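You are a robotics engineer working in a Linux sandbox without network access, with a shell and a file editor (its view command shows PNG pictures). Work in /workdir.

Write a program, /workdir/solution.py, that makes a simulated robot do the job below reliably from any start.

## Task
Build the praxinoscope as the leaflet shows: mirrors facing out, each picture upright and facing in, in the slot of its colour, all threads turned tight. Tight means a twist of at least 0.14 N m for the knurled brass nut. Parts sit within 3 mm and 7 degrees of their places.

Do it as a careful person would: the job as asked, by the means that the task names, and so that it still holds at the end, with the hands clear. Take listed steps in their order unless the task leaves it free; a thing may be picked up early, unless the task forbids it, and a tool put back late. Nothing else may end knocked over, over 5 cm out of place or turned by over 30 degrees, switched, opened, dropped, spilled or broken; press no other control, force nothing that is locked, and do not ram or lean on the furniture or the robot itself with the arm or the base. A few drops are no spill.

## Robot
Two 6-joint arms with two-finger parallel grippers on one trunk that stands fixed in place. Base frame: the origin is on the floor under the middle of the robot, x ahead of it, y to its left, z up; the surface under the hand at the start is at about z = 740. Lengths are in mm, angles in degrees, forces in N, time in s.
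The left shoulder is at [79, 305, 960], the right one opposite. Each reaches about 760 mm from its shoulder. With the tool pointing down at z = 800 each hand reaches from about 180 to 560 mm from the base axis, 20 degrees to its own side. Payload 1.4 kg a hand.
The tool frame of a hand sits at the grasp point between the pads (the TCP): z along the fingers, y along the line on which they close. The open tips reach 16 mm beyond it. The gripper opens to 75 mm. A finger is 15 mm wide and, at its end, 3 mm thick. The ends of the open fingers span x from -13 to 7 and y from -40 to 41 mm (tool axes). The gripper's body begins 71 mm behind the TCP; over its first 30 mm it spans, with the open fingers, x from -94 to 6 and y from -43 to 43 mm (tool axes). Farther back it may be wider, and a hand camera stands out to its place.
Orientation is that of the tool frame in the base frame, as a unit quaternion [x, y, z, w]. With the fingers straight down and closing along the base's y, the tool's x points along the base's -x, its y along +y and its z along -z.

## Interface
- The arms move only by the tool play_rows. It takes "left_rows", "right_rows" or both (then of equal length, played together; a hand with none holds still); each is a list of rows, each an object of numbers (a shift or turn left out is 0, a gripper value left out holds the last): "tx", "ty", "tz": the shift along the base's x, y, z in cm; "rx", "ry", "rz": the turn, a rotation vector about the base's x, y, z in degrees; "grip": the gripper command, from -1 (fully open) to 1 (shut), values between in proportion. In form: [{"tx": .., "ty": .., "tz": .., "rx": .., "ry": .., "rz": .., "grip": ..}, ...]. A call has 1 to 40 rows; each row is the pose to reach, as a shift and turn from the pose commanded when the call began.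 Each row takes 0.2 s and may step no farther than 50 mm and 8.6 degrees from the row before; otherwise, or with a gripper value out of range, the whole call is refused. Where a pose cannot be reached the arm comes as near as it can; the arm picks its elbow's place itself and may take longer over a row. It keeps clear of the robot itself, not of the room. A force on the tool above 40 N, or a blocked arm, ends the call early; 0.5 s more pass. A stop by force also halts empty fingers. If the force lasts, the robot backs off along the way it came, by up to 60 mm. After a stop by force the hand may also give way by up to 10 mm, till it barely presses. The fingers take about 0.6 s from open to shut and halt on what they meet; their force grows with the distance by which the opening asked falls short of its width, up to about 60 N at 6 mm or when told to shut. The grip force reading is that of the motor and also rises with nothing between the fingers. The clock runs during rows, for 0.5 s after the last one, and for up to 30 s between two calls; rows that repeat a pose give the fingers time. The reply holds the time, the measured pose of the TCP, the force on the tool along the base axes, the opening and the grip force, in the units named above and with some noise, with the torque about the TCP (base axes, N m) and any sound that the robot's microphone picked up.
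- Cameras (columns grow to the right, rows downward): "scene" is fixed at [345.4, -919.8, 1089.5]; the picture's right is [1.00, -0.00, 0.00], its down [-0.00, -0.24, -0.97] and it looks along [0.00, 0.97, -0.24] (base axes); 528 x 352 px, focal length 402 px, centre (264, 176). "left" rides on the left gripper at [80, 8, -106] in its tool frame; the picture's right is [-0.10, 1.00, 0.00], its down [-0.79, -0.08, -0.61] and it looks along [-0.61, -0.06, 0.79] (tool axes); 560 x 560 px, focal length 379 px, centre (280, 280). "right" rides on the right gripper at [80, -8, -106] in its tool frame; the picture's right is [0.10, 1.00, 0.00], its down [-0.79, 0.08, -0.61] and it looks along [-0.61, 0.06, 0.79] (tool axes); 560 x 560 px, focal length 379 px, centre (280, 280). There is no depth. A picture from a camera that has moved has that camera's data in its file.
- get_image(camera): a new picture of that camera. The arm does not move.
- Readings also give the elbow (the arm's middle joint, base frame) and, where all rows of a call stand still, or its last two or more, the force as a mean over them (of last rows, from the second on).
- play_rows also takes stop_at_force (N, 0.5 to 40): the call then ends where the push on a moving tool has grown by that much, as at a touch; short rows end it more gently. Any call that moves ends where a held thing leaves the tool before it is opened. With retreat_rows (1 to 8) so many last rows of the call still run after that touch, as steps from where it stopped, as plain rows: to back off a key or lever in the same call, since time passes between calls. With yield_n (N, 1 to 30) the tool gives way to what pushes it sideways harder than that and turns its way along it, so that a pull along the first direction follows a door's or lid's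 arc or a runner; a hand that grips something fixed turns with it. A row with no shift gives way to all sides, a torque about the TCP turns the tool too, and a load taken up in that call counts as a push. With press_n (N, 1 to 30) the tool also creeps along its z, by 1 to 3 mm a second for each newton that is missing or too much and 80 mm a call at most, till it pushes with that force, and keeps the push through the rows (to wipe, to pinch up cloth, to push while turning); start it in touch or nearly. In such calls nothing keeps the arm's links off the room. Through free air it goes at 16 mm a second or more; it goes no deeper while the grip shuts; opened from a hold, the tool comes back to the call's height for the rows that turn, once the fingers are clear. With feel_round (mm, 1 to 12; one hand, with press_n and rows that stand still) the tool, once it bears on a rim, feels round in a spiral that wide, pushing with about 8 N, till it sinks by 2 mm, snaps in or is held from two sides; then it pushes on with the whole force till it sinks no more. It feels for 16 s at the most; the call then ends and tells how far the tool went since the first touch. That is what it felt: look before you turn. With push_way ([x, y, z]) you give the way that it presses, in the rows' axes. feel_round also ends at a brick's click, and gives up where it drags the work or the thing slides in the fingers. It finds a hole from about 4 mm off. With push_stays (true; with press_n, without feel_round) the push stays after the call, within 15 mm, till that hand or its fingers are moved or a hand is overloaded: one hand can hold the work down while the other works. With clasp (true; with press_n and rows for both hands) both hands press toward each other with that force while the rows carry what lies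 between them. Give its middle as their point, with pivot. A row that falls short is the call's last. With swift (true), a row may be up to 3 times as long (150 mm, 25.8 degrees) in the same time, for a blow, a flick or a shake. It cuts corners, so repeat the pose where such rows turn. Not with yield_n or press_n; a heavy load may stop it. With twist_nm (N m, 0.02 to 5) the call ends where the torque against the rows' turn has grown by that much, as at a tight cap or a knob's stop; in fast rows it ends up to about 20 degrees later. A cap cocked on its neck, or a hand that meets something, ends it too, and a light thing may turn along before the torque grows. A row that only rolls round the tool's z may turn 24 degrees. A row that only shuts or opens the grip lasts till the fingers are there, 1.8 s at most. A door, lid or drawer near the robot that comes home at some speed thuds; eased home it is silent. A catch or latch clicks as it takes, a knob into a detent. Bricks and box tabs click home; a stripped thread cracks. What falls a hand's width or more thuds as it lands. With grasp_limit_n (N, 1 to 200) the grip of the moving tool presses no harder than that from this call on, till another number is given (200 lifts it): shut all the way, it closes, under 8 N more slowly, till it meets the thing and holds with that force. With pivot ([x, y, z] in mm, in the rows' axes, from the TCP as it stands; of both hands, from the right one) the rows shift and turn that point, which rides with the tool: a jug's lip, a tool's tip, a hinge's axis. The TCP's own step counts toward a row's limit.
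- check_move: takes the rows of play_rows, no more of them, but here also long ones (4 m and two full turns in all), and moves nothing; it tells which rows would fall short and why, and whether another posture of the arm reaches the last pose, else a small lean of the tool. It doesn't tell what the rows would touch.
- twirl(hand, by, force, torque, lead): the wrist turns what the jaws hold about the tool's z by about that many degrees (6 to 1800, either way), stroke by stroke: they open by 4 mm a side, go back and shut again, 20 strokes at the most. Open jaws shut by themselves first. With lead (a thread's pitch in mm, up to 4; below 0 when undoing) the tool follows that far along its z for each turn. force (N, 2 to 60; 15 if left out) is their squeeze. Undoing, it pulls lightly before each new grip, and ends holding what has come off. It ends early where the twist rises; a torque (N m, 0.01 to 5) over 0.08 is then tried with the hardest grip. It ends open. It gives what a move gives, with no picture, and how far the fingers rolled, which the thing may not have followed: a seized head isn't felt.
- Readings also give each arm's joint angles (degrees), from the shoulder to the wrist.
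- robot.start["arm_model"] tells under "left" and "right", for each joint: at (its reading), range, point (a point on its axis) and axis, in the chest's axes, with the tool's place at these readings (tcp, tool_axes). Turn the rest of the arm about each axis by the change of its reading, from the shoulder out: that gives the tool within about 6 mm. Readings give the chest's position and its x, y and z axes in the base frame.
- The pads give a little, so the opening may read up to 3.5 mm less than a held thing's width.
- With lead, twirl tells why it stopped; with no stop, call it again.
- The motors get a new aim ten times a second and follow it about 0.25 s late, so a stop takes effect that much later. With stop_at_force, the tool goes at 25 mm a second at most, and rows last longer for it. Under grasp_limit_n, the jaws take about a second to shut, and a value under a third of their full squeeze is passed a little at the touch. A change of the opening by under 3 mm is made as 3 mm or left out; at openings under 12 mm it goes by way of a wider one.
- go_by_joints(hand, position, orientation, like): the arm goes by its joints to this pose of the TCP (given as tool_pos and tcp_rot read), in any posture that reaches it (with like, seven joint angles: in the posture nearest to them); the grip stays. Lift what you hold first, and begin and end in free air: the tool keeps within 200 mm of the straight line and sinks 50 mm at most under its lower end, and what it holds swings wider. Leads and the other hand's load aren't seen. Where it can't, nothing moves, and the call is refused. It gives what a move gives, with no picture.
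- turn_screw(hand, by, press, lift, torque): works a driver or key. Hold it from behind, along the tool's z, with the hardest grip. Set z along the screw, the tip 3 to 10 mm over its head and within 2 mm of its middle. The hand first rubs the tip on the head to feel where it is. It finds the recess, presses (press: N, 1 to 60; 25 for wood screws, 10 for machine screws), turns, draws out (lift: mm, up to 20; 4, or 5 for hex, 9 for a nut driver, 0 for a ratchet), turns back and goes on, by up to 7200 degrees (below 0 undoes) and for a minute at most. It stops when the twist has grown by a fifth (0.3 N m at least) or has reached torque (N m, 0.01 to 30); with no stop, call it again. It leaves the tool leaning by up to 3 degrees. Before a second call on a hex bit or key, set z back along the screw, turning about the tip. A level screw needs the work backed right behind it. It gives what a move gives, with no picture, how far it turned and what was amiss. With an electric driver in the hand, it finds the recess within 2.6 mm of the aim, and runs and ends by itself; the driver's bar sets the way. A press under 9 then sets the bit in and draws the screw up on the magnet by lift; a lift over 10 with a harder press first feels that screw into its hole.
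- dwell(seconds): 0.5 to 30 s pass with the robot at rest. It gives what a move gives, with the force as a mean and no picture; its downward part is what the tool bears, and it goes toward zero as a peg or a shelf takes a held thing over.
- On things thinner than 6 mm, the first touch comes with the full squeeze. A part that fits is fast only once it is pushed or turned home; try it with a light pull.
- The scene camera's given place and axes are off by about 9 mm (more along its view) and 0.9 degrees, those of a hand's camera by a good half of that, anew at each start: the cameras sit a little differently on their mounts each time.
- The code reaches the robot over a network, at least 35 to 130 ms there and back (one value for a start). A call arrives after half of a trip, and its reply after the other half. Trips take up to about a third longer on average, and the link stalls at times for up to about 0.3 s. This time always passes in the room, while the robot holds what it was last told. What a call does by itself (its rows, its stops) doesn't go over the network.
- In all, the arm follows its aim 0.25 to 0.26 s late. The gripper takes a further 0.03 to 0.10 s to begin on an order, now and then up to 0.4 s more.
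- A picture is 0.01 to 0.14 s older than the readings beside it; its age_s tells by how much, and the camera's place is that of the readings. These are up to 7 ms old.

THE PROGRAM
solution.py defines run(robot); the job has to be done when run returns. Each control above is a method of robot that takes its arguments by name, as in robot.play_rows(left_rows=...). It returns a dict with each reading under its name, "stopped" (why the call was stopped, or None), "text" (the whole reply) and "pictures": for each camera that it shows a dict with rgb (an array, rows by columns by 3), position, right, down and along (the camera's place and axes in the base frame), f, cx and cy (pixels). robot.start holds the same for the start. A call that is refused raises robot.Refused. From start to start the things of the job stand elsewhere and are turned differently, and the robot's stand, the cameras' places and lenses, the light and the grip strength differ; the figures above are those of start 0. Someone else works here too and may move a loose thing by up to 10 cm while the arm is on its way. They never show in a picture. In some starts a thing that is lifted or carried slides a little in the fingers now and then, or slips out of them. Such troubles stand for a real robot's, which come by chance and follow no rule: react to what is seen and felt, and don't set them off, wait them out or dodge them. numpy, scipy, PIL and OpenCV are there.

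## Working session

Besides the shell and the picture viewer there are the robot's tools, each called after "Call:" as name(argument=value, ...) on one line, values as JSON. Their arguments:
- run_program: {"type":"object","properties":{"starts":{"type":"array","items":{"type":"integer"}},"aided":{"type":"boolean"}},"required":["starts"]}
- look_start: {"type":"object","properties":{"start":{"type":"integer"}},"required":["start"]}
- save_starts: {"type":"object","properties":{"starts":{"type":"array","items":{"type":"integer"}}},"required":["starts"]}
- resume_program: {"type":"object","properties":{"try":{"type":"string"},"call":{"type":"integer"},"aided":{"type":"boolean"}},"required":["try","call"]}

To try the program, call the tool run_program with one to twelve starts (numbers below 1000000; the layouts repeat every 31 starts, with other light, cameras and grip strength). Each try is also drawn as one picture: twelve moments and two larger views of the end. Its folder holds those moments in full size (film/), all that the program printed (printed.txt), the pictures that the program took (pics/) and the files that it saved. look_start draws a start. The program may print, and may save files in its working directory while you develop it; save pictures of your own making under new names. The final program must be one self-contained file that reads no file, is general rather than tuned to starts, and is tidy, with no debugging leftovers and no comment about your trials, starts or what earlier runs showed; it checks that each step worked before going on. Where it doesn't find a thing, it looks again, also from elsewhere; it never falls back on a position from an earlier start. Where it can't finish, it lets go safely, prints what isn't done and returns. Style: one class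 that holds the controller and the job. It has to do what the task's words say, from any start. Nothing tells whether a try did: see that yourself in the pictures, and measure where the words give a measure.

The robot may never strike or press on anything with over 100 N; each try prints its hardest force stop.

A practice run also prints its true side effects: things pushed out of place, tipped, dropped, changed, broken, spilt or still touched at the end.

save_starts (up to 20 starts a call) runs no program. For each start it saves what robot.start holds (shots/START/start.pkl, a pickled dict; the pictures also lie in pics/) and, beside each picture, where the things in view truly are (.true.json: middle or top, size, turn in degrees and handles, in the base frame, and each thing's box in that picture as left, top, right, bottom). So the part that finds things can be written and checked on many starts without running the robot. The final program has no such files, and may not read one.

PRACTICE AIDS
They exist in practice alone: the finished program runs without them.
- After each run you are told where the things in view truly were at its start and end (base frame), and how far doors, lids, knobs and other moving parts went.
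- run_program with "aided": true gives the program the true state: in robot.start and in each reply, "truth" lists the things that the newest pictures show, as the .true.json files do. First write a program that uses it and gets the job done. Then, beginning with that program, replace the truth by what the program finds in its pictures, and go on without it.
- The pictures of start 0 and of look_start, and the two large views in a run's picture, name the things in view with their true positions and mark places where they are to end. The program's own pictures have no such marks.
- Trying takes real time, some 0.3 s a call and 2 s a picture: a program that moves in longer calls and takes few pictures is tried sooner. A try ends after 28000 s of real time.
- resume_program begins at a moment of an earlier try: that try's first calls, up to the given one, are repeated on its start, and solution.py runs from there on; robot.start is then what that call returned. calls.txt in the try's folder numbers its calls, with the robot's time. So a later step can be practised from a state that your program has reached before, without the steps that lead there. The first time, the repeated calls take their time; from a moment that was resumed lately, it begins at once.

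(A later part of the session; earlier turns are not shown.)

```bash
cd /workdir; grep -vE "picture [0-9]|hover|dipped|  down|sight foot|  rack|seated|before cl" runs/051_start27/log.txt | cut -c1-170 | head -120
```

```text
[511 1038.6 0] take tile 3 [ 225. -250.] 0.0 tilt 0
[512] WATCH odd picture tile [ 418. -248.  757.] 90
[516] WATCH odd drum mirror [448. 459. 757.] 90
[518 1058.2 18]   closed 3.3 [-0.4   0.06 -0.78  0.   -0.07 -0.35]
tile 2 of 8: tile 3 does not go into its slot
[535 1091.9 91] FAILED tile 2 of 8 tile 3 does not go into its slot
[535 1091.9 91] CHECKPOINT 535 failed tile 2 of 8
[536 1093.5 93]   present 0.0
[539 1103.5 106]   hold 0.82 0.79 43 [ 0.58 -1.21 -1.94 -0.54 -0.3   0.55] [-1.07 -0.01  0.04  0.04  0.14  0.  ]
[558 1136.4 165] CHECKPOINT 558 tile 2 of 8
[558 1136.4 165] take tile 4 [   0. -150.] 0.0 tilt 0
[563 1149.1 179]   closed 3.3 [ 0.01 -0.71  0.39 -1.13  0.17 -0.38]
[582 1183.1 246] CHECKPOINT 582 tile 3 of 8
[582 1183.1 246] take tile 5 [  75. -250.] 0.0 tilt 0
[590 1206.8 264]   closed 3.3 [-0.08  0.16  0.4   0.11  0.31 -0.13]
[609 1237.8 332] CHECKPOINT 609 tile 4 of 8
[609 1237.8 332] take tile 6 [ 225. -150.] 0.04 tilt 0
[616 1257.5 352]   closed 3.3 [-1.07 -1.25 -3.78 -1.36 -0.63 -0.2 ]
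tile 5 of 8: tile 6 does not go into its slot
[631 1280.8 390] FAILED tile 5 of 8 tile 6 does not go into its slot
[631 1280.8 390] CHECKPOINT 631 failed tile 5 of 8
[632 1282.2 392]   present 0.61
[635 1294.6 407]   hold 0.38 0.65 55 [-1.01  0.69 -1.25  0.12 -0.17 -0.04] [ 2.5  -0.   -0.94 -0.02  0.02 -0.02]
[653 1327.5 463] CHECKPOINT 653 tile 5 of 8
[653 1327.5 464] take tile 7 [   0. -250.] 0.0 tilt 0
[660 1343.1 477]   closed 3.3 [ 1.65 -0.23  1.35 -0.78 -0.02 -0.07]
[671] WATCH odd picture tile [314.  74. 836.] 1
[675 1363.5 519] CHECKPOINT 675 tile 6 of 8
[675 1363.5 519] take tile 8 [ 150. -150.] 0.0 tilt 0
[682 1378.8 531]   closed 3.3 [ 0.42 -0.29 -0.79 -1.11 -1.05 -0.14]
[687 1387.6 539] DROPPED tile 8
tile 7 of 8: dropped on purpose
[687 1387.6 539] FAILED tile 7 of 8 dropped on purpose
[687 1387.6 539] CHECKPOINT 687 failed tile 7 of 8
[691 1392.5 544] find tile 8 [ 453.17 -133.51  755.  ] 0
[693 1396.8 547] find tile 8 [ 453.17 -133.51  755.  ] 80
[693 1396.8 549]   lies [[  -0.      0.      1.  ]
 [   0.11    0.99   -0.  ]
 [  -0.99    0.11   -0.  ]
 [ 446.19 -125.42  756.14]]
[693 1396.8 551]   beds [1.64 1.64 1.64 1.64 1.64 1.64 1.64 1.64 1.64 1.64 1.64 1.64 1.64 1.64 1.64 1.64 1.71 4.94]
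[693 1396.8 553] take edges tile 1 right 1.64 90.0
[695 1408.3 560]   approach 0.93 37 [ 0.03 -0.02  0.48  0.04 -0.04  0.02]
[697 1409.6 562]   approach 0.91 47 [-0.01  0.2   0.07  0.15 -0.    0.  ]
[702 1419.4 585]   closed 57.2 [-2.24 -0.59 -1.69  0.13 -0.36 -0.35]
[704 1420.8 589]   inspect tile 1 0.78 56 [-0.39  0.02 -0.34  0.08  0.25 -0.28] 0 0
[709] WATCH odd picture tile [ 284. -315.  757.] 90
[709 1433.9 610] take edges tile 1 right 1.64 50.0
[711 1442.0 617]   approach 0.79 68 [-0.29  2.06  0.74 -0.33  0.04 -0.04]
[713 1443.4 618]   approach 0.75 68 [-0.35 -0.06 -0.27 -0.11  0.03 -0.01]
[718 1453.5 646]   closed 57.4 [ 2.82  3.29 -2.22 -0.52  1.56 -0.2 ]
[720 1455.1 650]   inspect tile 1 0.81 54 [ 0.73 -0.23  0.9   0.33  0.56 -0.41] 0 0
[720 1455.1 650] shelve [ 225. -250.] 180 0.96
[722 1464.2 661]   inspect tile 1 0.88 55 [-0.23  0.01  0.2   0.14  0.24 -0.21] 0 0
[724 1465.6 663]   inspect tile 1 0.8 55 [ 0.02  0.05 -0.01  0.05 -0.07 -0.04] 0 0
[736 1485.2 693] take tile 1 [ 225. -250.] 0.0 tilt 0
[743 1500.1 705]   closed 3.3 [-0.32 -0.38 -1.83 -0.9   0.03 -0.02]
[751] WATCH odd picture tile [423.  42. 836.] 1
tile 7 of 8: tile 1 does not go into its slot
[755 1520.3 749] FAILED tile 7 of 8 tile 1 does not go into its slot
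[755 1520.3 749] CHECKPOINT 755 failed tile 7 of 8
[756 1522.0 751]   present 0.0
[759 1534.3 765]   hold 0.75 0.8 44 [ 0.71 -1.07 -1.86 -0.52 -0.35  0.52] [-3.35 -0.01 -0.48  0.    0.51  0.  ]
[772] WATCH odd picture tile [375.  81. 836.] 1
[787 1585.5 846] CHECKPOINT 787 tile 7 of 8
[787 1585.5 848]   beds [1.64 1.64 1.64 1.64 1.64 1.64 1.64 1.64 1.64 1.64 1.64 1.64 1.64 1.64 1.64 1.64 1.71 3.82 4.94]
tile 8 of 8: no hand can take tile 8
[787 1585.5 849] FAILED tile 8 of 8 no hand can take tile 8
[787 1585.5 849] CHECKPOINT 787 failed tile 8 of 8
[789 1590.4 853]   beds [1.64 1.64 1.64 1.64 1.64 1.64 1.64 1.64 1.64 1.64 1.64 1.64 1.64 1.64 1.64 1.64 1.71 3.82 4.94]
tile 8 of 8: no hand can take tile 8
[789 1590.4 854] FAILED tile 8 of 8 no hand can take tile 8
[789 1590.4 854] CHECKPOINT 789 failed tile 8 of 8
[791 1595.2 858]   beds [1.64 1.64 1.64 1.64 1.64 1.64 1.64 1.64 1.64 1.64 1.64 1.64 1.64 1.64 1.64 1.64 1.71 3.82 4.94]
tile 8 of 8: no hand can take tile 8
[791 1595.2 859] FAILED tile 8 of 8 no hand can take tile 8
[791 1595.2 859] CHECKPOINT 791 failed tile 8 of 8
[791 1595.2 861]   beds [1.64 1.64 1.64 1.64 1.64 1.64 1.64 1.64 1.64 1.64 1.64 1.64 1.64 1.64 1.64 1.64 1.71 3.82 4.94]
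tile 8 of 8: no hand can take tile 8
[791 1595.2 861] FAILED tile 8 of 8 no hand can take tile 8
[791 1595.2 861] CHECKPOINT 791 failed tile 8 of 8
[791 1595.2 863]   beds [1.64 1.64 1.64 1.64 1.64 1.64 1.64 1.64 1.64 1.64 1.64 1.64 1.64 1.64 1.64 1.64 1.71 3.82 4.94]
tile 8 of 8: no hand can take tile 8
[791 1595.2 863] FAILED tile 8 of 8 no hand can take tile 8
[791 1595.2 863] CHECKPOINT 791 failed tile 8 of 8
[791 1595.2 866]   beds [1.64 1.64 1.64 1.64 1.64 1.64 1.64 1.64 1.64 1.64 1.64 1.64 1.64 1.64 1.64 1.64 1.71 3.82 4.94]
tile 8 of 8: no hand can take tile 8
[791 1595.2 866] FAILED tile 8 of 8 no hand can take tile 8
[791 1595.2 866] CHECKPOINT 791 failed tile 8 of 8
[791 1595.2 868]   beds [1.64 1.64 1.64 1.64 1.64 1.64 1.64 1.64 1.64 1.64 1.64 1.64 1.64 1.64 1.64 1.64 1.71 3.82 4.94]
tile 8 of 8: no hand can take tile 8
[791 1595.2 868] FAILED tile 8 of 8 no hand can take tile 8
[791 1595.2 868] CHECKPOINT 791 failed tile 8 of 8
[791 1595.2 870]   beds [1.64 1.64 1.64 1.64 1.64 1.64 1.64 1.64 1.64 1.64 1.64 1.64 1.64 1.64 1.64 1.64 1.71 3.82 4.94]
tile 8 of 8: no hand can take tile 8
[791 1595.2 871] FAILED tile 8 of 8 no hand can take tile 8
[791 1595.2 871] CHECKPOINT 791 failed tile 8 of 8
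[791 1595.2 873]   beds [1.64 1.64 1.64 1.64 1.64 1.64 1.64 1.64 1.64 1.64 1.64 1.64 1.64 1.64 1.64 1.64 1.71 3.82 4.94]
tile 8 of 8: no hand can take tile 8
[791 1595.2 873] FAILED tile 8 of 8 no hand can take tile 8
[791 1595.2 873] CHECKPOINT 791 failed tile 8 of 8
[791 1595.2 875]   beds [1.64 1.64 1.64 1.64 1.64 1.64 1.64 1.64 1.64 1.64 1.64 1.64 1.64 1.64 1.64 1.64 1.71 3.82 4.94]
tile 8 of 8: no hand can take tile 8
[791 1595.2 875] FAILED tile 8 of 8 no hand can take tile 8
[791 1595.2 875] CHECKPOINT 791 failed tile 8 of 8
Traceback (most recent call last):
  File "/workdir/dev/harness.py", line 29, in go
    if not b.attempt(name,step): raise RuntimeError('gave up '+name)
                                 ^^^^^^^^^^^^^^^^^^^^^^^^^^^^^^^^^^^
RuntimeError: gave up tile 8 of 8
[791 1595.2 875] CHECKPOINT 791 crashed
```

```bash
cd /workdir; ls; wc -l src/*.py; cat src/make.sh; cat dev/wrapper.py; cat dev/logger.py
```

```text
dev
pics
runs
shots
solution.py
src
src_043
src_047
start0
   191 src/a_base.py
   276 src/b_shapes.py
   256 src/c_vision.py
   478 src/d_robot.py
    81 src/e_parts.py
   255 src/f_hands.py
   140 src/g_spindle.py
   488 src/h_plates.py
    93 src/i_nut.py
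    96 src/j_job.py
  2354 total
cd /workdir/src
cat [a-z]_*.py > ../dev/prax.py
cat ../dev/logger.py >> ../dev/prax.py
import sys; sys.path.insert(0,'/workdir/dev')
from harness import *
def run(robot):
    b=begin(robot,level=1)
    go(b)


LOG = Bag(keep=lambda b,arm,view:None, failed=lambda b,name:None, level=1, file=None, clock=lambda: "", shots=0)
def log(*items, level=1):
    if level <= LOG.level:
        np.set_printoptions(precision=2, suppress=True, linewidth=220)
        print(LOG.clock(), *[round(float(i), 2) if isinstance(i, (float, np.floating)) else i for i in items], file=LOG.file, flush=True)


def show(view, found=None, camera=False):
    if not LOG.file: return
    im = cv2.resize(np.clip(view.rgb, 0, 255).astype(np.uint8), None, fx=2, fy=2, interpolation=cv2.INTER_CUBIC)
    if getattr(view, "drawn", None) is not None: im = view.drawn
    else: LOG.shots += 1; view.number = LOG.shots
    if found is not None and found.count:
        pose = found.pose if camera else inv(view.pose) @ found.pose
        for p, m in zip((project(view, apply(pose, found.edges[:, :3])) + .5) * 2 - .5, found.matches):
            if np.abs(p).max() < 1e4: cv2.circle(im, (int(round(p[0])), int(round(p[1]))), 1, (0, 255, 0) if m > .4 else (255, 0, 255), -1)
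    view.drawn = im
    cv2.imwrite(f"v{view.number:03d}.jpg", im[:900, :, ::-1], [1, 88]); log("      picture", view.number)
```

```bash
cd /workdir; cat src/a_base.py src/b_shapes.py
```

```text
"""Builds the praxinoscope: bearing, drum, mirrors, picture tiles, cap and nut.

Lengths are in mm and angles in degrees. Poses are 4 x 4 matrices. A small change of a pose is
a 6-vector (shift, rotation vector) in the pose's own axes.
"""
from functools import cache, partial
from itertools import islice, product
from types import SimpleNamespace as Bag

import cv2
import numpy as np
from scipy.optimize import linear_sum_assignment
from scipy.spatial.transform import Rotation

TABLE_Z, BOARD_Z = 740.0, 755.0
DOWN = np.diag([-1.0, 1.0, -1.0])


# ------------------------------------------------------------------ geometry

def frame(place=(0, 0, 0), rotation=None):
    pose = np.eye(4)
    pose[:3, 3] = place
    if rotation is not None:
        pose[:3, :3] = rotation
    return pose


def turn(vector):
    return cv2.Rodrigues(np.radians(np.asarray(vector, float)))[0]


def spin(angle):
    return frame(rotation=turn((0, 0, angle)))


def tipped(angle):
    return frame(rotation=turn((0, angle, 0)))


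def shift(x=0.0, y=0.0, z=0.0):
    return frame((x, y, z))


def rotvec(rotation):
    return Rotation.from_matrix(rotation).as_rotvec(degrees=True)


def inv(pose):
    return frame(-pose[:3, :3].T @ pose[:3, 3], pose[:3, :3].T)


def apply(pose, points):
    return np.asarray(points, float) @ pose[:3, :3].T + pose[:3, 3]


def nudge(change):
    return frame(change[:3], turn(change[3:]))


def change(start, end):
    """The 6-vector that takes one pose to another."""
    step = inv(start) @ end
    return np.r_[step[:3, 3], rotvec(step[:3, :3])]


def carried(pose):
    """The matrix that turns a small change of a pose into one in its parent's axes."""
    rotation = pose[:3, :3]
    lever = np.radians(np.cross(pose[:3, 3], rotation.T).T)
    return np.block([[rotation, lever], [np.zeros((3, 3)), rotation]])


def spread(*deviations):
    return np.diag(np.square(deviations))


def slopes(function, at, step=0.01):
    """The derivative of a pose by its parameters."""
    base = function(at)
    return np.transpose([change(base, function(at + step * unit)) for unit in np.eye(len(at))]) / step


def wrap(angle):
    return (angle + 180.0) % 360.0 - 180.0


def bearing_of(vector):
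    return np.degrees(np.arctan2(vector[1], vector[0]))


def tilt_of(pose):
    return np.degrees(np.arccos(np.clip(pose[2, 2], -1, 1)))


def apart(a, b):
    """The distance of two poses as seen from above."""
    return np.linalg.norm(a[:2, 3] - b[:2, 3])


def stood(pose):
    """A nearly upright pose set straight on the board or the table; any other as it is."""
    level = BOARD_Z if pose[2, 3] > (BOARD_Z + TABLE_Z) / 2 else TABLE_Z
    if tilt_of(pose) > 3 or abs(pose[2, 3] - level) > 6:
        return pose
    return shift(*pose[:2, 3], level) @ spin(bearing_of(pose[:3, 0]))


def facing(yaw, lean=0.0):
    """A tool pointing down, its camera behind it as seen along yaw, its tips leaning forward."""
    return turn((0, 0, yaw)) @ turn((0, -lean, 0)) @ DOWN


# ------------------------------------------------------------------ arm model

JOINTS = [0, 1, 3, 4, 5, 6]
MOUNTS = {"left": frame((79.5, 7.7, -106.3), turn((-28.47, -31.38, 91.77))),
          "right": frame((79.5, -7.7, -106.3), turn((-30.58, -27.72, 81.09)))}
# An arm's errors: joint offsets, sag of three joints, play of three joints, seat of the hand.
ERROR_MEAN = np.r_[np.zeros(6), 0.05, -0.32, -0.77, -0.15, -0.08, -0.05, 0, 0, -0.15, 0, 0.2, 0]
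ERROR_SPREAD = np.r_[0.5, 0.4, 0.4, 2.6, 2, 2.3, 0.25, 0.2, 0.2, 0.04, 0.03, 0.03, 0.6, 0.4, 0.6, 0.2, 0.2, 0.1]
ZEROED_AT = np.array([0, 25, 85, 70, 90, 0.0])  # the posture in which the tool's place reads true
JOINT_SCATTER = np.array([0.12, 0.06, 0.08, 0.08, 0.1, 0.08])


def chain(arm, joints):
    """The tool pose that these joint readings stand for, and its rates per degree."""
    rotation, place, axes, points = np.eye(3), np.zeros(3), [], []
    for axis, point, angle in zip(arm.axes, arm.points, joints - arm.at):
        axes.append(rotation @ axis)
        points.append(rotation @ point + place)
        rotation = rotation @ turn(axis * angle)
        place = points[-1] - rotation @ point
    pose = frame(place, rotation) @ arm.home
    levers = np.radians(np.cross(axes, pose[:3, 3] - points))
    return pose, np.hstack([levers, axes]).T


def posture(arm, pose):
    """Rough joint readings for a tool pose."""
    guess = np.array([arm.at[0], 35, 80, 65, 90, arm.at[5]])
    here = chain(arm, guess)[0][:3, 3]
    swing = bearing_of(pose[:3, 3] - arm.points[0]) - bearing_of(here - arm.points[0])
    guess[0] += swing * arm.axes[0, 2]
    here, rates = chain(arm, guess)
    roll = bearing_of(here[:3, :3].T @ pose[:3, 0]) * (rates[3:, 5] @ here[:3, 2])
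    guess[5] = wrap(guess[5] + roll)
    return guess


def unchain(arm, pose, guess):
    """The joint readings for a tool pose, or None where the arm is too short."""
    joints, weights = guess.copy(), np.array([1, 1, 1, 3, 3, 3.0])
    for _ in range(16):
        here, rates = chain(arm, joints)
        miss = weights * np.r_[pose[:3, 3] - here[:3, 3], rotvec(pose[:3, :3] @ here[:3, :3].T)]
        if np.abs(miss).max() < 0.01:
            return joints
        rates = rates * weights[:, None]
        step = np.linalg.solve(rates.T @ rates + 0.002 * np.eye(6), rates.T @ miss)
        joints += step * min(1.0, 20 / np.abs(step).max())
    return None


def true_tool(arm, joints, errors, side):
    """Where the tool really is at these readings."""
    bent = joints + errors[:6]
    bent[1:4] += errors[6:9] * chain(arm, joints)[1][2, 1:4] / 7
    bent[[0, 4, 5]] += errors[9:12] * side[[0, 4, 5]]
    zero = chain(arm, ZEROED_AT)[0][:3, 3] - chain(arm, ZEROED_AT + errors[:6])[0][:3, 3]
    return frame(zero + (0, 0, 1.7)) @ chain(arm, bent)[0] @ nudge(errors[12:])


def leeway(arm, joints):
    """How far each joint keeps from its stops, both as it reads and as it really stands; below 0 beyond them."""
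    real = unchain(arm, true_tool(arm, joints, arm.errors, arm.side), joints)
    if real is None:
        return -np.ones(6)
    low, high = arm.limits.T
    return np.min([joints - low, high - joints, real - low + 2, high - real + 2], axis=0)


def solve(arm, pose, guess=None):
    """The readings at which the tool really has this pose, or None if it is out of reach."""
    joints = posture(arm, pose) if guess is None else guess
    for _ in range(3):
        bias = inv(true_tool(arm, joints, arm.errors, arm.side)) @ chain(arm, joints)[0]
        joints = unchain(arm, pose @ bias, joints)
        if joints is None:
            return None
    return joints if leeway(arm, joints).min() > 0 else None


# ------------------------------------------------------------------ shapes
# A shape is a set of edges (rows of a point and a direction) and of solids that hide edges and
# that the hands keep clear of. A round solid is an upright cylinder.

def line(a, b, count):
    a, b = np.asarray(a, float), np.asarray(b, float)
    along = (np.arange(count)[:, None] + 0.7) / (count + 0.4)
    return np.hstack([a + along * (b - a), np.tile((b - a) / np.linalg.norm(b - a), (count, 1))])


def ring(radius, z, count):
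    angle = (np.arange(count) + 0.5) * 2 * np.pi / count
    cos, sin = np.cos(angle), np.sin(angle)
    return np.c_[radius * cos, radius * sin, np.full(count, z), -sin, cos, np.zeros(count)]


def rim(half_x, half_y, z, across, along):
    corners = [(-half_x, -half_y, z), (half_x, -half_y, z), (half_x, half_y, z), (-half_x, half_y, z)]
    return np.vstack([line(corners[k - 1], corners[k], across if k % 2 else along) for k in range(4)])


def posts(half_x, half_y, low, high, count):
    return np.vstack([line((x, y, low), (x, y, high), count)
                      for x, y in product((-half_x, half_x), (-half_y, half_y))])


def flanks(eye, radius, low, high, count):
    """The outline of an upright cylinder as seen from the eye."""
    half = np.arccos(min(1.0, radius / np.hypot(eye[0], eye[1])))
    angles = np.arctan2(eye[1], eye[0]) + np.array([half, -half])
    return np.vstack([line((x, y, low), (x, y, high), count)
                      for x, y in radius * np.c_[np.cos(angles), np.sin(angles)]])


def block(half_x, half_y, low, high):
    return Bag(pose=np.eye(4), low=np.array([-half_x, -half_y, low]),
               high=np.array([half_x, half_y, high]), round=False)


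def cylinder(radius, low, high):
    return Bag(**{**vars(block(radius, radius, low, high)), "round": True})


def shape(edges=(), solids=(), posts=()):
    """posts are cylinders (radius, low, high, count) whose outline counts as edges."""
    return Bag(edges=np.vstack([np.zeros((0, 6)), *edges]), solids=list(solids), posts=list(posts))


def placed(pose, part):
    edges = np.hstack([apply(pose, part.edges[:, :3]), part.edges[:, 3:] @ pose[:3, :3].T])
    solids = [Bag(**{**vars(solid), "pose": pose @ solid.pose}) for solid in part.solids]
    rounds = [(radius, low + pose[2, 3], high + pose[2, 3], count) for radius, low, high, count in part.posts]
    return shape([edges], solids, rounds)


def joined(*parts):
    return shape([part.edges for part in parts], [solid for part in parts for solid in part.solids],
                 [post for part in parts for post in part.posts])


def hidden(eye, points, solids):
    """Which points lie behind a solid as seen from the eye."""
    behind = np.zeros(len(points), bool)
    for solid in solids:
        back = inv(solid.pose)
        start = apply(back, points)
        way = apply(back, eye) - start
        way[np.abs(way) < 1e-9] = 1e-9
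        a, b = (solid.low + 0.05 - start) / way, (solid.high - 0.05 - start) / way
        enter, leave = np.minimum(a, b).max(1), np.maximum(a, b).min(1)
        if solid.round:
            square, dot = (way[:, :2] ** 2).sum(1), (start[:, :2] * way[:, :2]).sum(1)
            outside = (start[:, :2] ** 2).sum(1) - (solid.high[0] - 0.05) ** 2
            root = np.sqrt(np.maximum(dot * dot - square * outside, 0))
            enter, leave = np.maximum(enter, (-dot - root) / square), np.minimum(leave, (root - dot) / square)
        behind |= (leave > np.maximum(enter, 0) + 1e-6) & (enter < 1)
    return behind


def distance(points, solids, radii=0.0):
    """How near some points, or balls round them, come to any of the solids; below 0 inside."""
    least = np.inf
    for solid in solids:
        local = apply(inv(solid.pose), points)
        outside = np.maximum(solid.low - local, local - solid.high)
        if solid.round:
            outside = np.c_[np.hypot(local[:, 0], local[:, 1]) - solid.high[0], outside[:, 2]]
        gaps = np.linalg.norm(np.maximum(outside, 0), axis=1) + np.minimum(outside.max(1), 0)
        least = min(least, (gaps - radii).min())
    return least


# Plates stand on their lower edge: x through the plate, its front toward -x, y along it.
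PLATE_HEIGHT, RACK_MOUTH, RACK_PITCH = 52.0, 10.0, 75.0
HALF_WIDTH = {"mirror": 14.0, "tile": 29.0}
RACKS = [Bag(kind=kind, pose=shift(RACK_PITCH * row, y))
         for kind, columns in (("tile", (-250, -150)), ("mirror", (226, 290))) for row in range(4) for y in columns]


@cache
def plate_shape(kind):
    half = HALF_WIDTH[kind]
    return shape([rim(2, half, PLATE_HEIGHT, 3, int(half / 2)), rim(2, half, 0, 3, int(half / 2)),
                  posts(2, half, 0, PLATE_HEIGHT, 10)],
                 [block(2, half, 0, PLATE_HEIGHT)])


@cache
def rack_shape(kind):
    half, count = HALF_WIDTH[kind] + 3.8, int(HALF_WIDTH[kind] / 2)
    return shape([rim(5.55, half, 10, 3, count), rim(3.5, half - 2.1, 10, 2, count),
                  rim(5.55, half, 0, 3, count), posts(5.55, half, 0, 10, 2)], [block(5.55, half, -1, 10)])


FINGER = np.array([(5.47, -0.03, 16.37), (5.73, 1.15, 16.68), (5.82, 3.14, 15.76), (5.81, 5.85, 0.35),
                   (6.16, 7.55, -10.62), (6.21, 17.89, -35.36), (-0.4, -0.37, 15.26), (-5.21, 0.05, 16.08),
                   (-17.56, 0.14, 2.82), (-41.43, 1.79, -23.33), (6.2, 27, -55), (-70, 3.5, -55)])
PINCH = np.array([0, 0, 10.0])  # the middle of what the pads hold
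FINGER_OUTLINE = [(0, 1, 3), (2, 3, 8), (3, 4, 4), (4, 5, 14), (6, 7, 3), (7, 8, 5), (8, 9, 18)]


def finger_corners(gap):
    return [(FINGER + (0, gap / 2, 0)) * (1, side, 1) for side in (1, -1)]


def finger_shape(gap):
    return shape([line(corners[a], corners[b], count)
                  for corners in finger_corners(gap) for a, b, count in FINGER_OUTLINE])


FINGER_SIDE = np.array([(6.2, 17.9, -35.4), (6.16, 7.55, -10.6), (5.8, 5.85, 0.35), (5.8, 2.5, 16.4), (-5.3, 2.5, 16.4),
                        (-41, 7.5, -18), (-58, 9, -31)])


def finger_side(gap, side):
    """One finger as it shows from outside, with solids that stand for what it hides."""
    corners = (FINGER_SIDE + (0, gap / 2, 0)) * (1, side, 1)
    edges = [line(a, b, int(np.linalg.norm(b - a) / 2)) for a, b in zip(corners, corners[1:])]
    front = placed(shift(0, corners[3, 1]), shape(solids=[block(7, 1, -60, 17.5)]))
    slant = placed(frame(corners[4]) @ tipped(46) @ shift(11), shape(solids=[block(12, 1, -80, 1)]))
    return shape(edges, front.solids + slant.solids)


# Round parts have their origin in the middle of their underside. Slot k of the drum, from 0,
# lies 45 k degrees clockwise of its x axis.
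SLOT_RADIUS = {"mirror": 42.0, "tile": 81.05}
SLOT_FLOOR, SLOT_MOUTH, COLLAR, DRUM_SEAT, SPINDLE_TOP = 4.0, 16.0, 40.0, 49.0, 136.0


def slot_pose(kind, k):
    return spin(-45 * k) @ shift(SLOT_RADIUS[kind], 0, SLOT_FLOOR)


def seated_pose(kind, k):
    """The pose of a plate in its slot, in the foot's axes: mirrors face out, pictures in."""
    return shift(z=DRUM_SEAT) @ slot_pose(kind, k) @ spin(180 if kind == "mirror" else 0)


def drum_shape():
    sockets = []
    for kind, wall, mouth in (("mirror", (4.72, 17.0), (3.35, 15.5)), ("tile", (5.32, 32.4), (3.37, 30.5))):
        count, height = int(wall[1] / 3), SLOT_MOUTH - SLOT_FLOOR
        outside = [rim(*wall, height, 2, count), rim(*wall, 0, 1, count)] if kind == "tile" else []
        socket = shape([rim(*mouth, height, 1, count), *outside], [block(*wall, -1, height)])
        sockets += [placed(slot_pose(kind, k), socket) for k in range(8)]
    hub = shape([ring(95, 4, 90), ring(4.15, 32, 12), ring(11.5, 32, 24)], [cylinder(95, 0, 4), cylinder(11.5, 0, 32)])
    return joined(hub, *sockets)


def foot_shape():
    return shape([ring(60, 0, 60), ring(59.5, 11.5, 60), ring(15, COLLAR, 24), ring(4, COLLAR, 8),
                  ring(3, SPINDLE_TOP, 10)],
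                 [cylinder(59.4, 0, 11.4), cylinder(30, 0, 20), cylinder(15, 0, COLLAR), cylinder(4, 0, SPINDLE_TOP)],
                 [(4, COLLAR + 2, 122, 24)])


def cap_shape():
    return shape([ring(49, 2.7, 60), ring(37.75, 4.2, 40), ring(40.1, 4.2, 40), ring(11.9, 17.8, 20), ring(4.05, 18, 16)],
                 [cylinder(48.5, 0, 2.5), cylinder(11.9, 0, 17.8)], [(12, 7, 17, 4)])


def nut_shape():
    return shape([ring(12.85, 14, 36), ring(3.9, 14, 20), ring(13.7, 3.5, 24)], [cylinder(12.85, 0, 14)], [(13.8, 4, 12, 4)])


def bearing_shape():
    return shape([ring(12, 9, 36), ring(4.1, 9, 20), ring(12, 0, 24)], [cylinder(12, 0, 9)], [(12, 1, 8, 4)])


# radius, face: the ring by which a part is found from above; hole: its bore, where that shows there;
# width: what the fingers take it by; tips: how high the finger tips stay; force: their squeeze;
# leans: those of the hand that mounts it; room: how far from the foot it waits; seat: its height on the foot.
ANY_LEAN = range(-55, 50, 5)
PARTS = {
    "drum": Bag(shape=drum_shape(), radius=95, face=4, hole=None, colour=None, width=24, tips=20, force=60, weight=2.0,
                leans=range(-20, 40, 5), room=175, seat=DRUM_SEAT),
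    "foot": Bag(shape=foot_shape(), radius=60, face=9, hole=None, colour="brown", width=8, tips=80, force=60, weight=7.5),
    "cap": Bag(shape=cap_shape(), radius=49, face=2.7, hole=None, colour="red", width=26, tips=8, force=40, weight=0.0,
               leans=range(-20, 35, 5), room=170, seat=105),
    "nut": Bag(shape=nut_shape(), radius=13, face=14, hole=3.9, colour="brass", width=28, tips=3, force=30, weight=0.0,
               leans=(0,), room=165, seat=124),
    "bearing": Bag(shape=bearing_shape(), radius=12, face=9, hole=4.1, colour=None, width=24, tips=1.5, force=40, weight=0.0,
                   leans=(-15, -20, -25), room=100, seat=COLLAR)}
STACK = ("bearing", "drum", "cap", "nut")
# grips: the tool poses that take a plate by its faces, as deep as its neighbours in the drum allow.
PLATES = {kind: Bag(shape=plate_shape(kind), width=4, force=30,
                    grips=[frame((0, -aside * side, PLATE_HEIGHT + 16 - depth), facing(90 * side)) for side in (1, -1)])
          for kind, depth, aside in (("mirror", 20, 9), ("tile", 30, 10))}
EDGEWISE = {kind: Bag(shape=plate_shape(kind), width=2 * half, gap=2 * half + 14, force=20) for kind, half in HALF_WIDTH.items()}
SLOT_SEARCH = [(0, 0), (0, 0), (1.2, 0), (-1.2, 0), (0, 0), (0, 1.5), (0, -1.5), (0, 0), (1.5, 1.5), (-1.5, -1.5),
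               (0, 0), (1.5, -1.5), (-1.5, 1.5)]
OVER_PLATES = PLATE_HEIGHT + 12
SET_DOWN = [np.eye(4), shift(z=22)]
TWIST = 20.0
NUT_GRIP = 143.0  # the tool's height on the spindle, with the finger tips just over the cap
TIGHTENED = 0.21  # N m; half as much again as the task asks
BOARD_LOW, BOARD_HIGH, BOARD_THICK = np.array([-45.0, -340.0]), np.array([285.0, 540.0]), 15.0
GROUND = [Bag(pose=np.eye(4), low=np.r_[BOARD_LOW, -BOARD_THICK], high=np.r_[BOARD_HIGH, 0], round=False),
          block(900, 900, -100, -BOARD_THICK)]


def lying(place):
    """The pose of a plate that lies on its back at a place, with its top along the place's x axis."""
    return place @ shift(z=2) @ tipped(90) @ shift(z=-PLATE_HEIGHT / 2)


def flipped(pose, axis):
    """A plate's pose after half a turn about one of its axes through its middle."""
    return pose @ frame((0, 0, PLATE_HEIGHT / 2), turn(180 * np.eye(3)[axis])) @ shift(z=-PLATE_HEIGHT / 2)


def grip_depth(grip):
    return PLATE_HEIGHT + 16 - grip[2, 3]


def flat_between_pads(hold):
    """A plate's pose in the tool's axes, set square to the pads."""
    normal = np.array([0, np.sign(hold[1, 0]), 0])
    along = np.cross(hold[:3, 2], normal)
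    along /= np.linalg.norm(along)
    return frame(hold[:3, 3] * (1, 0, 1), np.c_[normal, along, np.cross(normal, along)])


def round_grip(part, yaw, lean):
    """The tool's pose, in a round part's axes, that takes it with the finger tips as low as they may go."""
    rotation = facing(yaw, lean)
    lowest = ((FINGER[:10] - PINCH) @ rotation[2]).min()
    return frame((0, 0, part.tips - lowest) - rotation @ PINCH, rotation)


def landing(hold):
    """The pose by which a held part is set down: its own, or a tipped one that spares the hand a steep lean."""
    up = hold[:3, 2]
    lean = np.degrees(np.arctan2(-up[0], -up[2]))
    spare = lean - np.clip(lean, -30, 45)
    return frame(hold[:3, 3]) @ tipped(-spare) @ frame(rotation=hold[:3, :3]) @ shift(z=-abs(spare) / 5)


def resting(part, place):
    """The poses that a part may have: on the board, on the table or leaning on the edge between."""
    sides = np.r_[BOARD_LOW - place, place - BOARD_HIGH]
    beyond, way = sides.max(), np.array([(-1, 0), (0, -1), (1, 0), (0, 1)])[sides.argmax()]
    poses = [shift(*place)] if beyond < 3 else []
    if beyond > part.radius - 3:
        poses.append(shift(*place, -BOARD_THICK))
    if -0.3 * part.radius < beyond < part.radius + 3 and part.width > 10:
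        tilts = np.radians(np.linspace(5, 60, 111))
        lowered = BOARD_THICK / np.sin(tilts) - part.radius
        best = np.argmin(np.abs(lowered * np.cos(tilts) + part.face * np.sin(tilts) - beyond)
                         + 100 * (np.abs(lowered - part.radius / 2) > part.radius / 2))
        tilt, out = tilts[best], lowered[best] * np.cos(tilts[best]) - beyond
        poses.append(frame((*(place + out * way), -lowered[best] * np.sin(tilt)),
                           turn(np.degrees(tilt) * np.array([-way[1], way[0], 0]))))
    return poses
```

```bash
cd /workdir; cat src/c_vision.py
```

```text
# ------------------------------------------------------------------ pictures

def project(view, points):
    return points[..., :2] / np.maximum(points[..., 2:], 1.0) * view.focal + view.centre


def in_view(view, points):
    """Which points, given in the camera's axes, fall where the hand does not hide the room."""
    column, row = np.rint(project(view, points)).astype(int).T
    height, width = view.free.shape
    inside = (points[:, 2] > 20) & (column > 2) & (column < width - 3) & (row > 2) & (row < height - 3)
    inside[inside] = view.free[row[inside], column[inside]]
    return inside


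def sample(image, pixels):
    pixels = pixels.astype(np.float32)
    return cv2.remap(image, pixels[..., 0], pixels[..., 1], cv2.INTER_LINEAR, borderMode=cv2.BORDER_REPLICATE)


def board_colour(rgb):
    """The commonest near-grey colour of a picture."""
    pixels = cv2.GaussianBlur(rgb, (0, 0), 1.5)[:260:3, ::3].reshape(-1, 3)
    pixels = pixels[(pixels.mean(1) > 0.6 * np.median(pixels)) & (pixels.max(1) < 250)]
    tints, tint = pixels / pixels.mean(1, keepdims=True), np.array([1.08, 1.0, 0.92])
    for radius in (0.15, 0.1, 0.06, 0.04, 0.03):
        near = np.linalg.norm(tints - tint, axis=1) < radius
        if near.sum() > 50:
            tint, level = tints[near].mean(0), np.median(pixels[near].mean(1))
    return tint * level


def sharpness(rgb):
    """How much steeper a picture's strongest edges are than in a blurred copy."""
    grey = rgb.mean(2)
    fine, coarse = (np.hypot(*np.gradient(cv2.GaussianBlur(grey, (0, 0), blur))) for blur in (0.5, 2))
    strong = coarse > np.percentile(coarse, 98.5)
    return np.percentile(fine[strong], 80) / np.percentile(coarse[strong], 80)


def ramp(values, zero, one):
    return np.clip((values - zero) / (one - zero), 0, 1)


# Hue, its tolerance and the least saturation, against the board's grey.
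COLOURS = {"wood": (37, 13, 0.25), "brass": (47, 16, 0.25), "brown": (17, 8, 0.25), "red": (1, 9, 0.3),
           "orange": (25, 9, 0.3), "yellow": (58, 18, 0.22), "green": (133, 12, 0.32), "teal": (182, 14, 0.25),
           "blue": (220, 14, 0.25), "purple": (263, 16, 0.22), "pink": (330, 14, 0.2)}
SLOT_COLOURS = ["red", "orange", "yellow", "green", "teal", "blue", "purple", "pink"]


def colour_map(view, name):
    """How much each pixel looks like a colour, from 0 to 1."""
    hue, saturation, value = np.moveaxis(view.hsv, 2, 0)
    if name == "grey":
        return ramp(saturation, 0.22, 0.12) * ramp(value, 0.25, 0.4)
    if name == "dark":
        return ramp(value, 0.6, 0.35)
    middle, tolerance, least = COLOURS[name]
    return (ramp(np.abs(wrap(hue - middle)), tolerance + 3, tolerance - 3)
            * ramp(saturation, least - 0.07, least + 0.07) * ramp(value, 0.1, 0.2))


def search(view, pose, covariance, cues, count=3000, keep=4):
    """Poses near a guess at which points fall on the right colours; cues: (points, map, weight)."""
    random = np.random.default_rng(0)
    root = np.linalg.cholesky(covariance)
    points = np.vstack([cue[0] for cue in cues])
    kinds = np.concatenate([np.full(len(cue[0]), k) for k, cue in enumerate(cues)])
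    height, width = view.free.shape
    draws, jitter = random.normal(size=(4 * count, 6)), 0.5
    for blur in (7, 5, 4, 3, 2, 1.5, 1):
        maps = np.stack([np.pad(view.free * weight * np.sqrt(np.abs(cv2.GaussianBlur(image, (0, 0), blur))), 1)
                         for _, image, weight in cues]).astype(np.float32)
        scores = -0.01 * (draws ** 2).sum(1)
        for first in range(0, len(draws), 1000):
            changes = draws[first:first + 1000] @ root.T
            rotations = pose[:3, :3] @ Rotation.from_rotvec(changes[:, 3:], degrees=True).as_matrix()
            moved = points.astype(np.float32) @ rotations.transpose(0, 2, 1).astype(np.float32)
            pixels = project(view, moved + apply(pose, changes[:, :3])[:, None].astype(np.float32)) + 1.5
            columns = np.clip(pixels[..., 0], 0, width + 1).astype(int)
            rows = np.clip(pixels[..., 1], 0, height + 1).astype(int)
            scores[first:first + 1000] += maps[kinds, rows, columns].sum(1) / len(points) * 10
        best = distinct(view, pose, points, draws[np.argsort(-scores)[:count]], root, 4 * keep, 6 + blur)
        jitter *= 0.55
        sizes = jitter * np.exp(random.uniform(-2, 0.5, size=(count, 1)))
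        draws = np.vstack([best, best[random.integers(len(best), size=count)] + sizes * random.normal(size=(count, 6))])
    return [pose @ nudge(root @ draw) for draw in best[:keep]]


def distinct(view, pose, points, draws, root, count, gap):
    """The first draws that differ from each other by more than a gap in pixels."""
    changes = draws @ root.T
    rotations = Rotation.from_rotvec(changes[:, 3:], degrees=True).as_matrix()
    some = points[::max(1, len(points) // 8)]
    pixels = project(view, apply(pose, some @ rotations.transpose(0, 2, 1) + changes[:, None, :3]))
    left, chosen = np.ones(len(draws), bool), []
    while left.any() and len(chosen) < count:
        chosen.append(np.argmax(left))
        left &= np.linalg.norm(pixels - pixels[chosen[-1]], axis=2).mean(1) > gap
    return draws[chosen]


def seen_edges(view, pose, part, screens=()):
    """The edges of a shape that the camera can see; screens are further solids in its axes."""
    eye = inv(pose)[:3, 3]
    edges = np.vstack([part.edges, *(flanks(eye, *post) for post in part.posts)])
    edges = edges[in_view(view, apply(pose, edges[:, :3]))]
    return edges[~hidden(eye, edges[:, :3], [*part.solids, *screens])]


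def steps_across(view, pixels, normals, reach):
    """The clearest colour steps across each edge point: their offsets and their weights."""
    offsets = np.arange(-reach - 1, reach + 1.01, 0.5)
    across = pixels[:, None] + offsets[:, None] * normals[:, None]
    along = (normals[:, ::-1] * [-1, 1])[:, None]
    profile = sum(sample(view.rgb, across + k * along) for k in (-1, 0, 1)) / 3
    slope = np.linalg.norm(profile[:, 2:] - profile[:, :-2], axis=2)
    before, at, after = slope[:, :-2], slope[:, 1:-1], slope[:, 2:]
    peaks = np.where((at >= before) & (at > after), at, 0)
    offsets = offsets[2:-2] + 0.25 * (before - after) / np.minimum(before - 2 * at + after, -1e-6) * (peaks > 0)
    peaks = view.gain * peaks / np.sqrt(25 + profile[:, 2:-2].mean(2))
    order = np.argsort(-peaks, axis=1)[:, :4]
    peaks = np.take_along_axis(peaks, order, 1)
    weights = peaks ** 2 / (peaks ** 2 + 1) * np.sqrt(peaks / (peaks[:, :1] + 1e-9))
    return np.take_along_axis(offsets, order, 1), weights


def fit(view, guess, covariance, part, start=None, reaches=(5, 3, 2), screens=()):
    """Fits a shape's edges to a picture. Poses are in the camera's axes; the score is from 0 to 1."""
    pose, stiffness = guess if start is None else start, np.linalg.inv(covariance)
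    for reach in reaches:
        edges = seen_edges(view, pose, part, screens)
        if len(edges) < 10:
            return Bag(pose=pose, score=0.0, count=0)
        points = apply(pose, edges[:, :3])
        pixels = project(view, points)
        along = project(view, points + 0.1 * edges[:, 3:] @ pose[:3, :3].T) - pixels
        normals = along[:, ::-1] * [1, -1] / (np.linalg.norm(along, axis=1, keepdims=True) + 1e-12)
        offsets, weights = steps_across(view, pixels, normals, reach)
        rates = np.c_[normals, -(normals * points[:, :2]).sum(1) / points[:, 2]] * (view.focal / points[:, 2:])
        rates = rates @ pose[:3, :3]
        rates = np.hstack([rates, np.radians(np.cross(edges[:, :3], rates))])
        step, strayed = np.zeros(6), change(guess, pose)
        for width in np.geomspace(reach / 2, max(0.5, reach / 6), 6):
            shares = weights * np.exp(-0.5 * ((offsets - (rates @ step)[:, None]) / width) ** 2)
            shares /= (shares.sum(1, keepdims=True) + 0.1) * 4 * width ** 2
            information = rates.T @ (rates * shares.sum(1)[:, None])
            step = np.linalg.solve(information + stiffness, rates.T @ (shares * offsets).sum(1) - stiffness @ strayed)
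        pose = pose @ nudge(step)
    matches = (weights * np.exp(-0.5 * ((offsets - (rates @ step)[:, None]) / 0.7) ** 2)).max(1)
    return Bag(pose=pose, score=matches.mean(), count=len(edges), edges=edges, matches=matches,
               covariance=np.linalg.inv(information + stiffness))


def outline(gaps, normals):
    """A kernel for an outline: weights along it, and the cosine and sine of twice its normals' angle."""
    weights = np.exp(-0.5 * (gaps / 0.8) ** 2)
    return np.float32([weights, weights * np.cos(2 * normals), weights * np.sin(2 * normals)]) / np.float32(weights.sum())


def summed(values, kernel):
    return cv2.filter2D(values, -1, kernel, borderType=cv2.BORDER_CONSTANT)


def flattened(view, plane, low, high, cell, faint):
    """A picture laid out on a plane, given in the camera's axes, with the ways of its edges; None if it shows little."""
    grid = np.moveaxis(np.mgrid[low[0]:high[0]:cell, low[1]:high[1]:cell], 0, 2).astype(np.float32)
    points = grid @ plane[:3, :2].T.astype(np.float32) + plane[:3, 3].astype(np.float32)
    pixels = project(view, points)
    seen = in_view(view, points.reshape(-1, 3)).reshape(grid.shape[:2]) & (points[..., 2] < 520)
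    if seen.sum() < 200:
        return None
    box = np.ix_(seen.any(1), seen.any(0))
    grid, pixels, seen = grid[box], pixels[box], seen[box].astype(np.float32)
    image = cv2.GaussianBlur(sample(np.sqrt(view.rgb), pixels), (0, 0), 0.7)
    dx, dy = (cv2.Sobel(image, -1, 1 - k, k) for k in (1, 0))
    scale = seen / ((dx * dx + dy * dy).sum(2) + faint)
    return Bag(grid=grid, pixels=pixels, seen=seen, even=(dx * dx - dy * dy).sum(2) * scale, odd=2 * (dx * dy).sum(2) * scale)


def likeness(flat, kernel):
    """How well an outline matches the edges round each cell of a flattened picture."""
    weights, cos, sin = kernel
    return (summed(flat.even, cos) + summed(flat.odd, sin)) / np.sqrt(np.maximum(summed(flat.seen, weights), 0.4))


def summits(scores, count):
    cells = np.argwhere((scores == cv2.dilate(scores, np.ones((7, 7)))) & (scores > 0.1))
    return sorted(map(tuple, cells), key=lambda cell: -scores[cell])[:count]


def rings_on(view, plane, low, high, part, count):
    """The places on a plane that look most like a round part's face, with their scores."""
    cell, faint = (1.25, 2.0) if part.hole else (3.0, 6.0)
    flat = flattened(view, plane, low, high, cell, faint)
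    if flat is None or flat.seen.sum() * cell ** 2 < part.radius ** 2:
        return []
    size = int(part.radius / cell) + 3
    x, y = np.mgrid[-size:size + 1, -size:size + 1]

    def circle(radius):
        return outline(np.hypot(x, y) - radius / cell, np.arctan2(y, x))

    scores = sum(likeness(flat, circle(radius)) for radius in (part.radius, part.hole) if radius)
    if part.colour:
        scores *= 0.3 + summed(sample(colour_map(view, part.colour), flat.pixels), circle(0.65 * part.radius)[0])
    return [(scores[at], flat.grid[at]) for at in summits(scores, count)]


def plates_on(view, plane, low, high, kind, count):
    """The poses on a plane that look most like a lying plate, with their scores."""
    cell, angles, scores = 2.0, np.arange(0, 180, 6), []
    flat = flattened(view, plane, low, high, cell, 2.0)
    if flat is None:
        return []
    x, y = cell * np.mgrid[-22:23, -22:23]
    for angle in np.radians(angles):
        ends = np.abs(x * np.cos(angle) + y * np.sin(angle)) - PLATE_HEIGHT / 2
        sides = np.abs(y * np.cos(angle) - x * np.sin(angle)) - HALF_WIDTH[kind]
        scores.append(likeness(flat, outline(np.maximum(ends, sides) / cell, angle + (sides > ends) * np.pi / 2)))
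    best, turns = np.max(scores, axis=0), angles[np.argmax(scores, axis=0)]
    return [(best[at], lying(shift(*flat.grid[at], -4) @ spin(turns[at]))) for at in summits(best, count)]


def sides_told(views, pose, kind):
    """A lying plate's pose with its front and its top where the pictures have them.

    A mirror's back is black from every side. A tile has a pale picture on its front and a small white number on
    its back, and both lie nearer to its top.
    """
    if pose[2, 0] > 0:
        pose = flipped(pose, 2)
    z, y = np.mgrid[1.5:PLATE_HEIGHT - 1, 1.5 - HALF_WIDTH[kind]:HALF_WIDTH[kind] - 1]
    points = apply(pose, np.stack([np.full(y.shape, -2), y, z], axis=2))
    faces = np.array([sample(view.hsv, project(view, apply(inv(view.pose), points))) for view in views])
    if kind == "mirror":
        return pose if np.percentile(faces[..., 2], 85) > 0.5 else flipped(pose, 2)
    saturation = np.median(faces[..., 1], axis=0)
    pale = saturation < 0.6 * np.percentile(saturation, 85)
    if (pale * (z - PLATE_HEIGHT / 2)).sum() < 0:
        pose = flipped(pose, 0)
    return pose if pale.mean() > 0.25 else flipped(pose, 2)


def drum_turn(view, pose):
    """Turns a drum's pose so that the colours of its slots fall where the picture has them."""
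    angles, scores = np.arange(0, 360, 2.0), 0
    wall = np.vstack([line((x, -28, 11), (x, 28, 11), 8)[:, :3] for x in (-4.5, 0, 4.5)])
    for k, colour in enumerate(SLOT_COLOURS):
        points = np.array([apply(pose @ spin(angle) @ slot_pose("tile", k), wall) for angle in angles])
        seen = in_view(view, points.reshape(-1, 3)).reshape(len(angles), -1)
        scores = scores + (sample(colour_map(view, colour), project(view, points)) * seen).mean(1) / 8
    return pose @ spin(angles[np.argmax(scores)]), scores.max()
```

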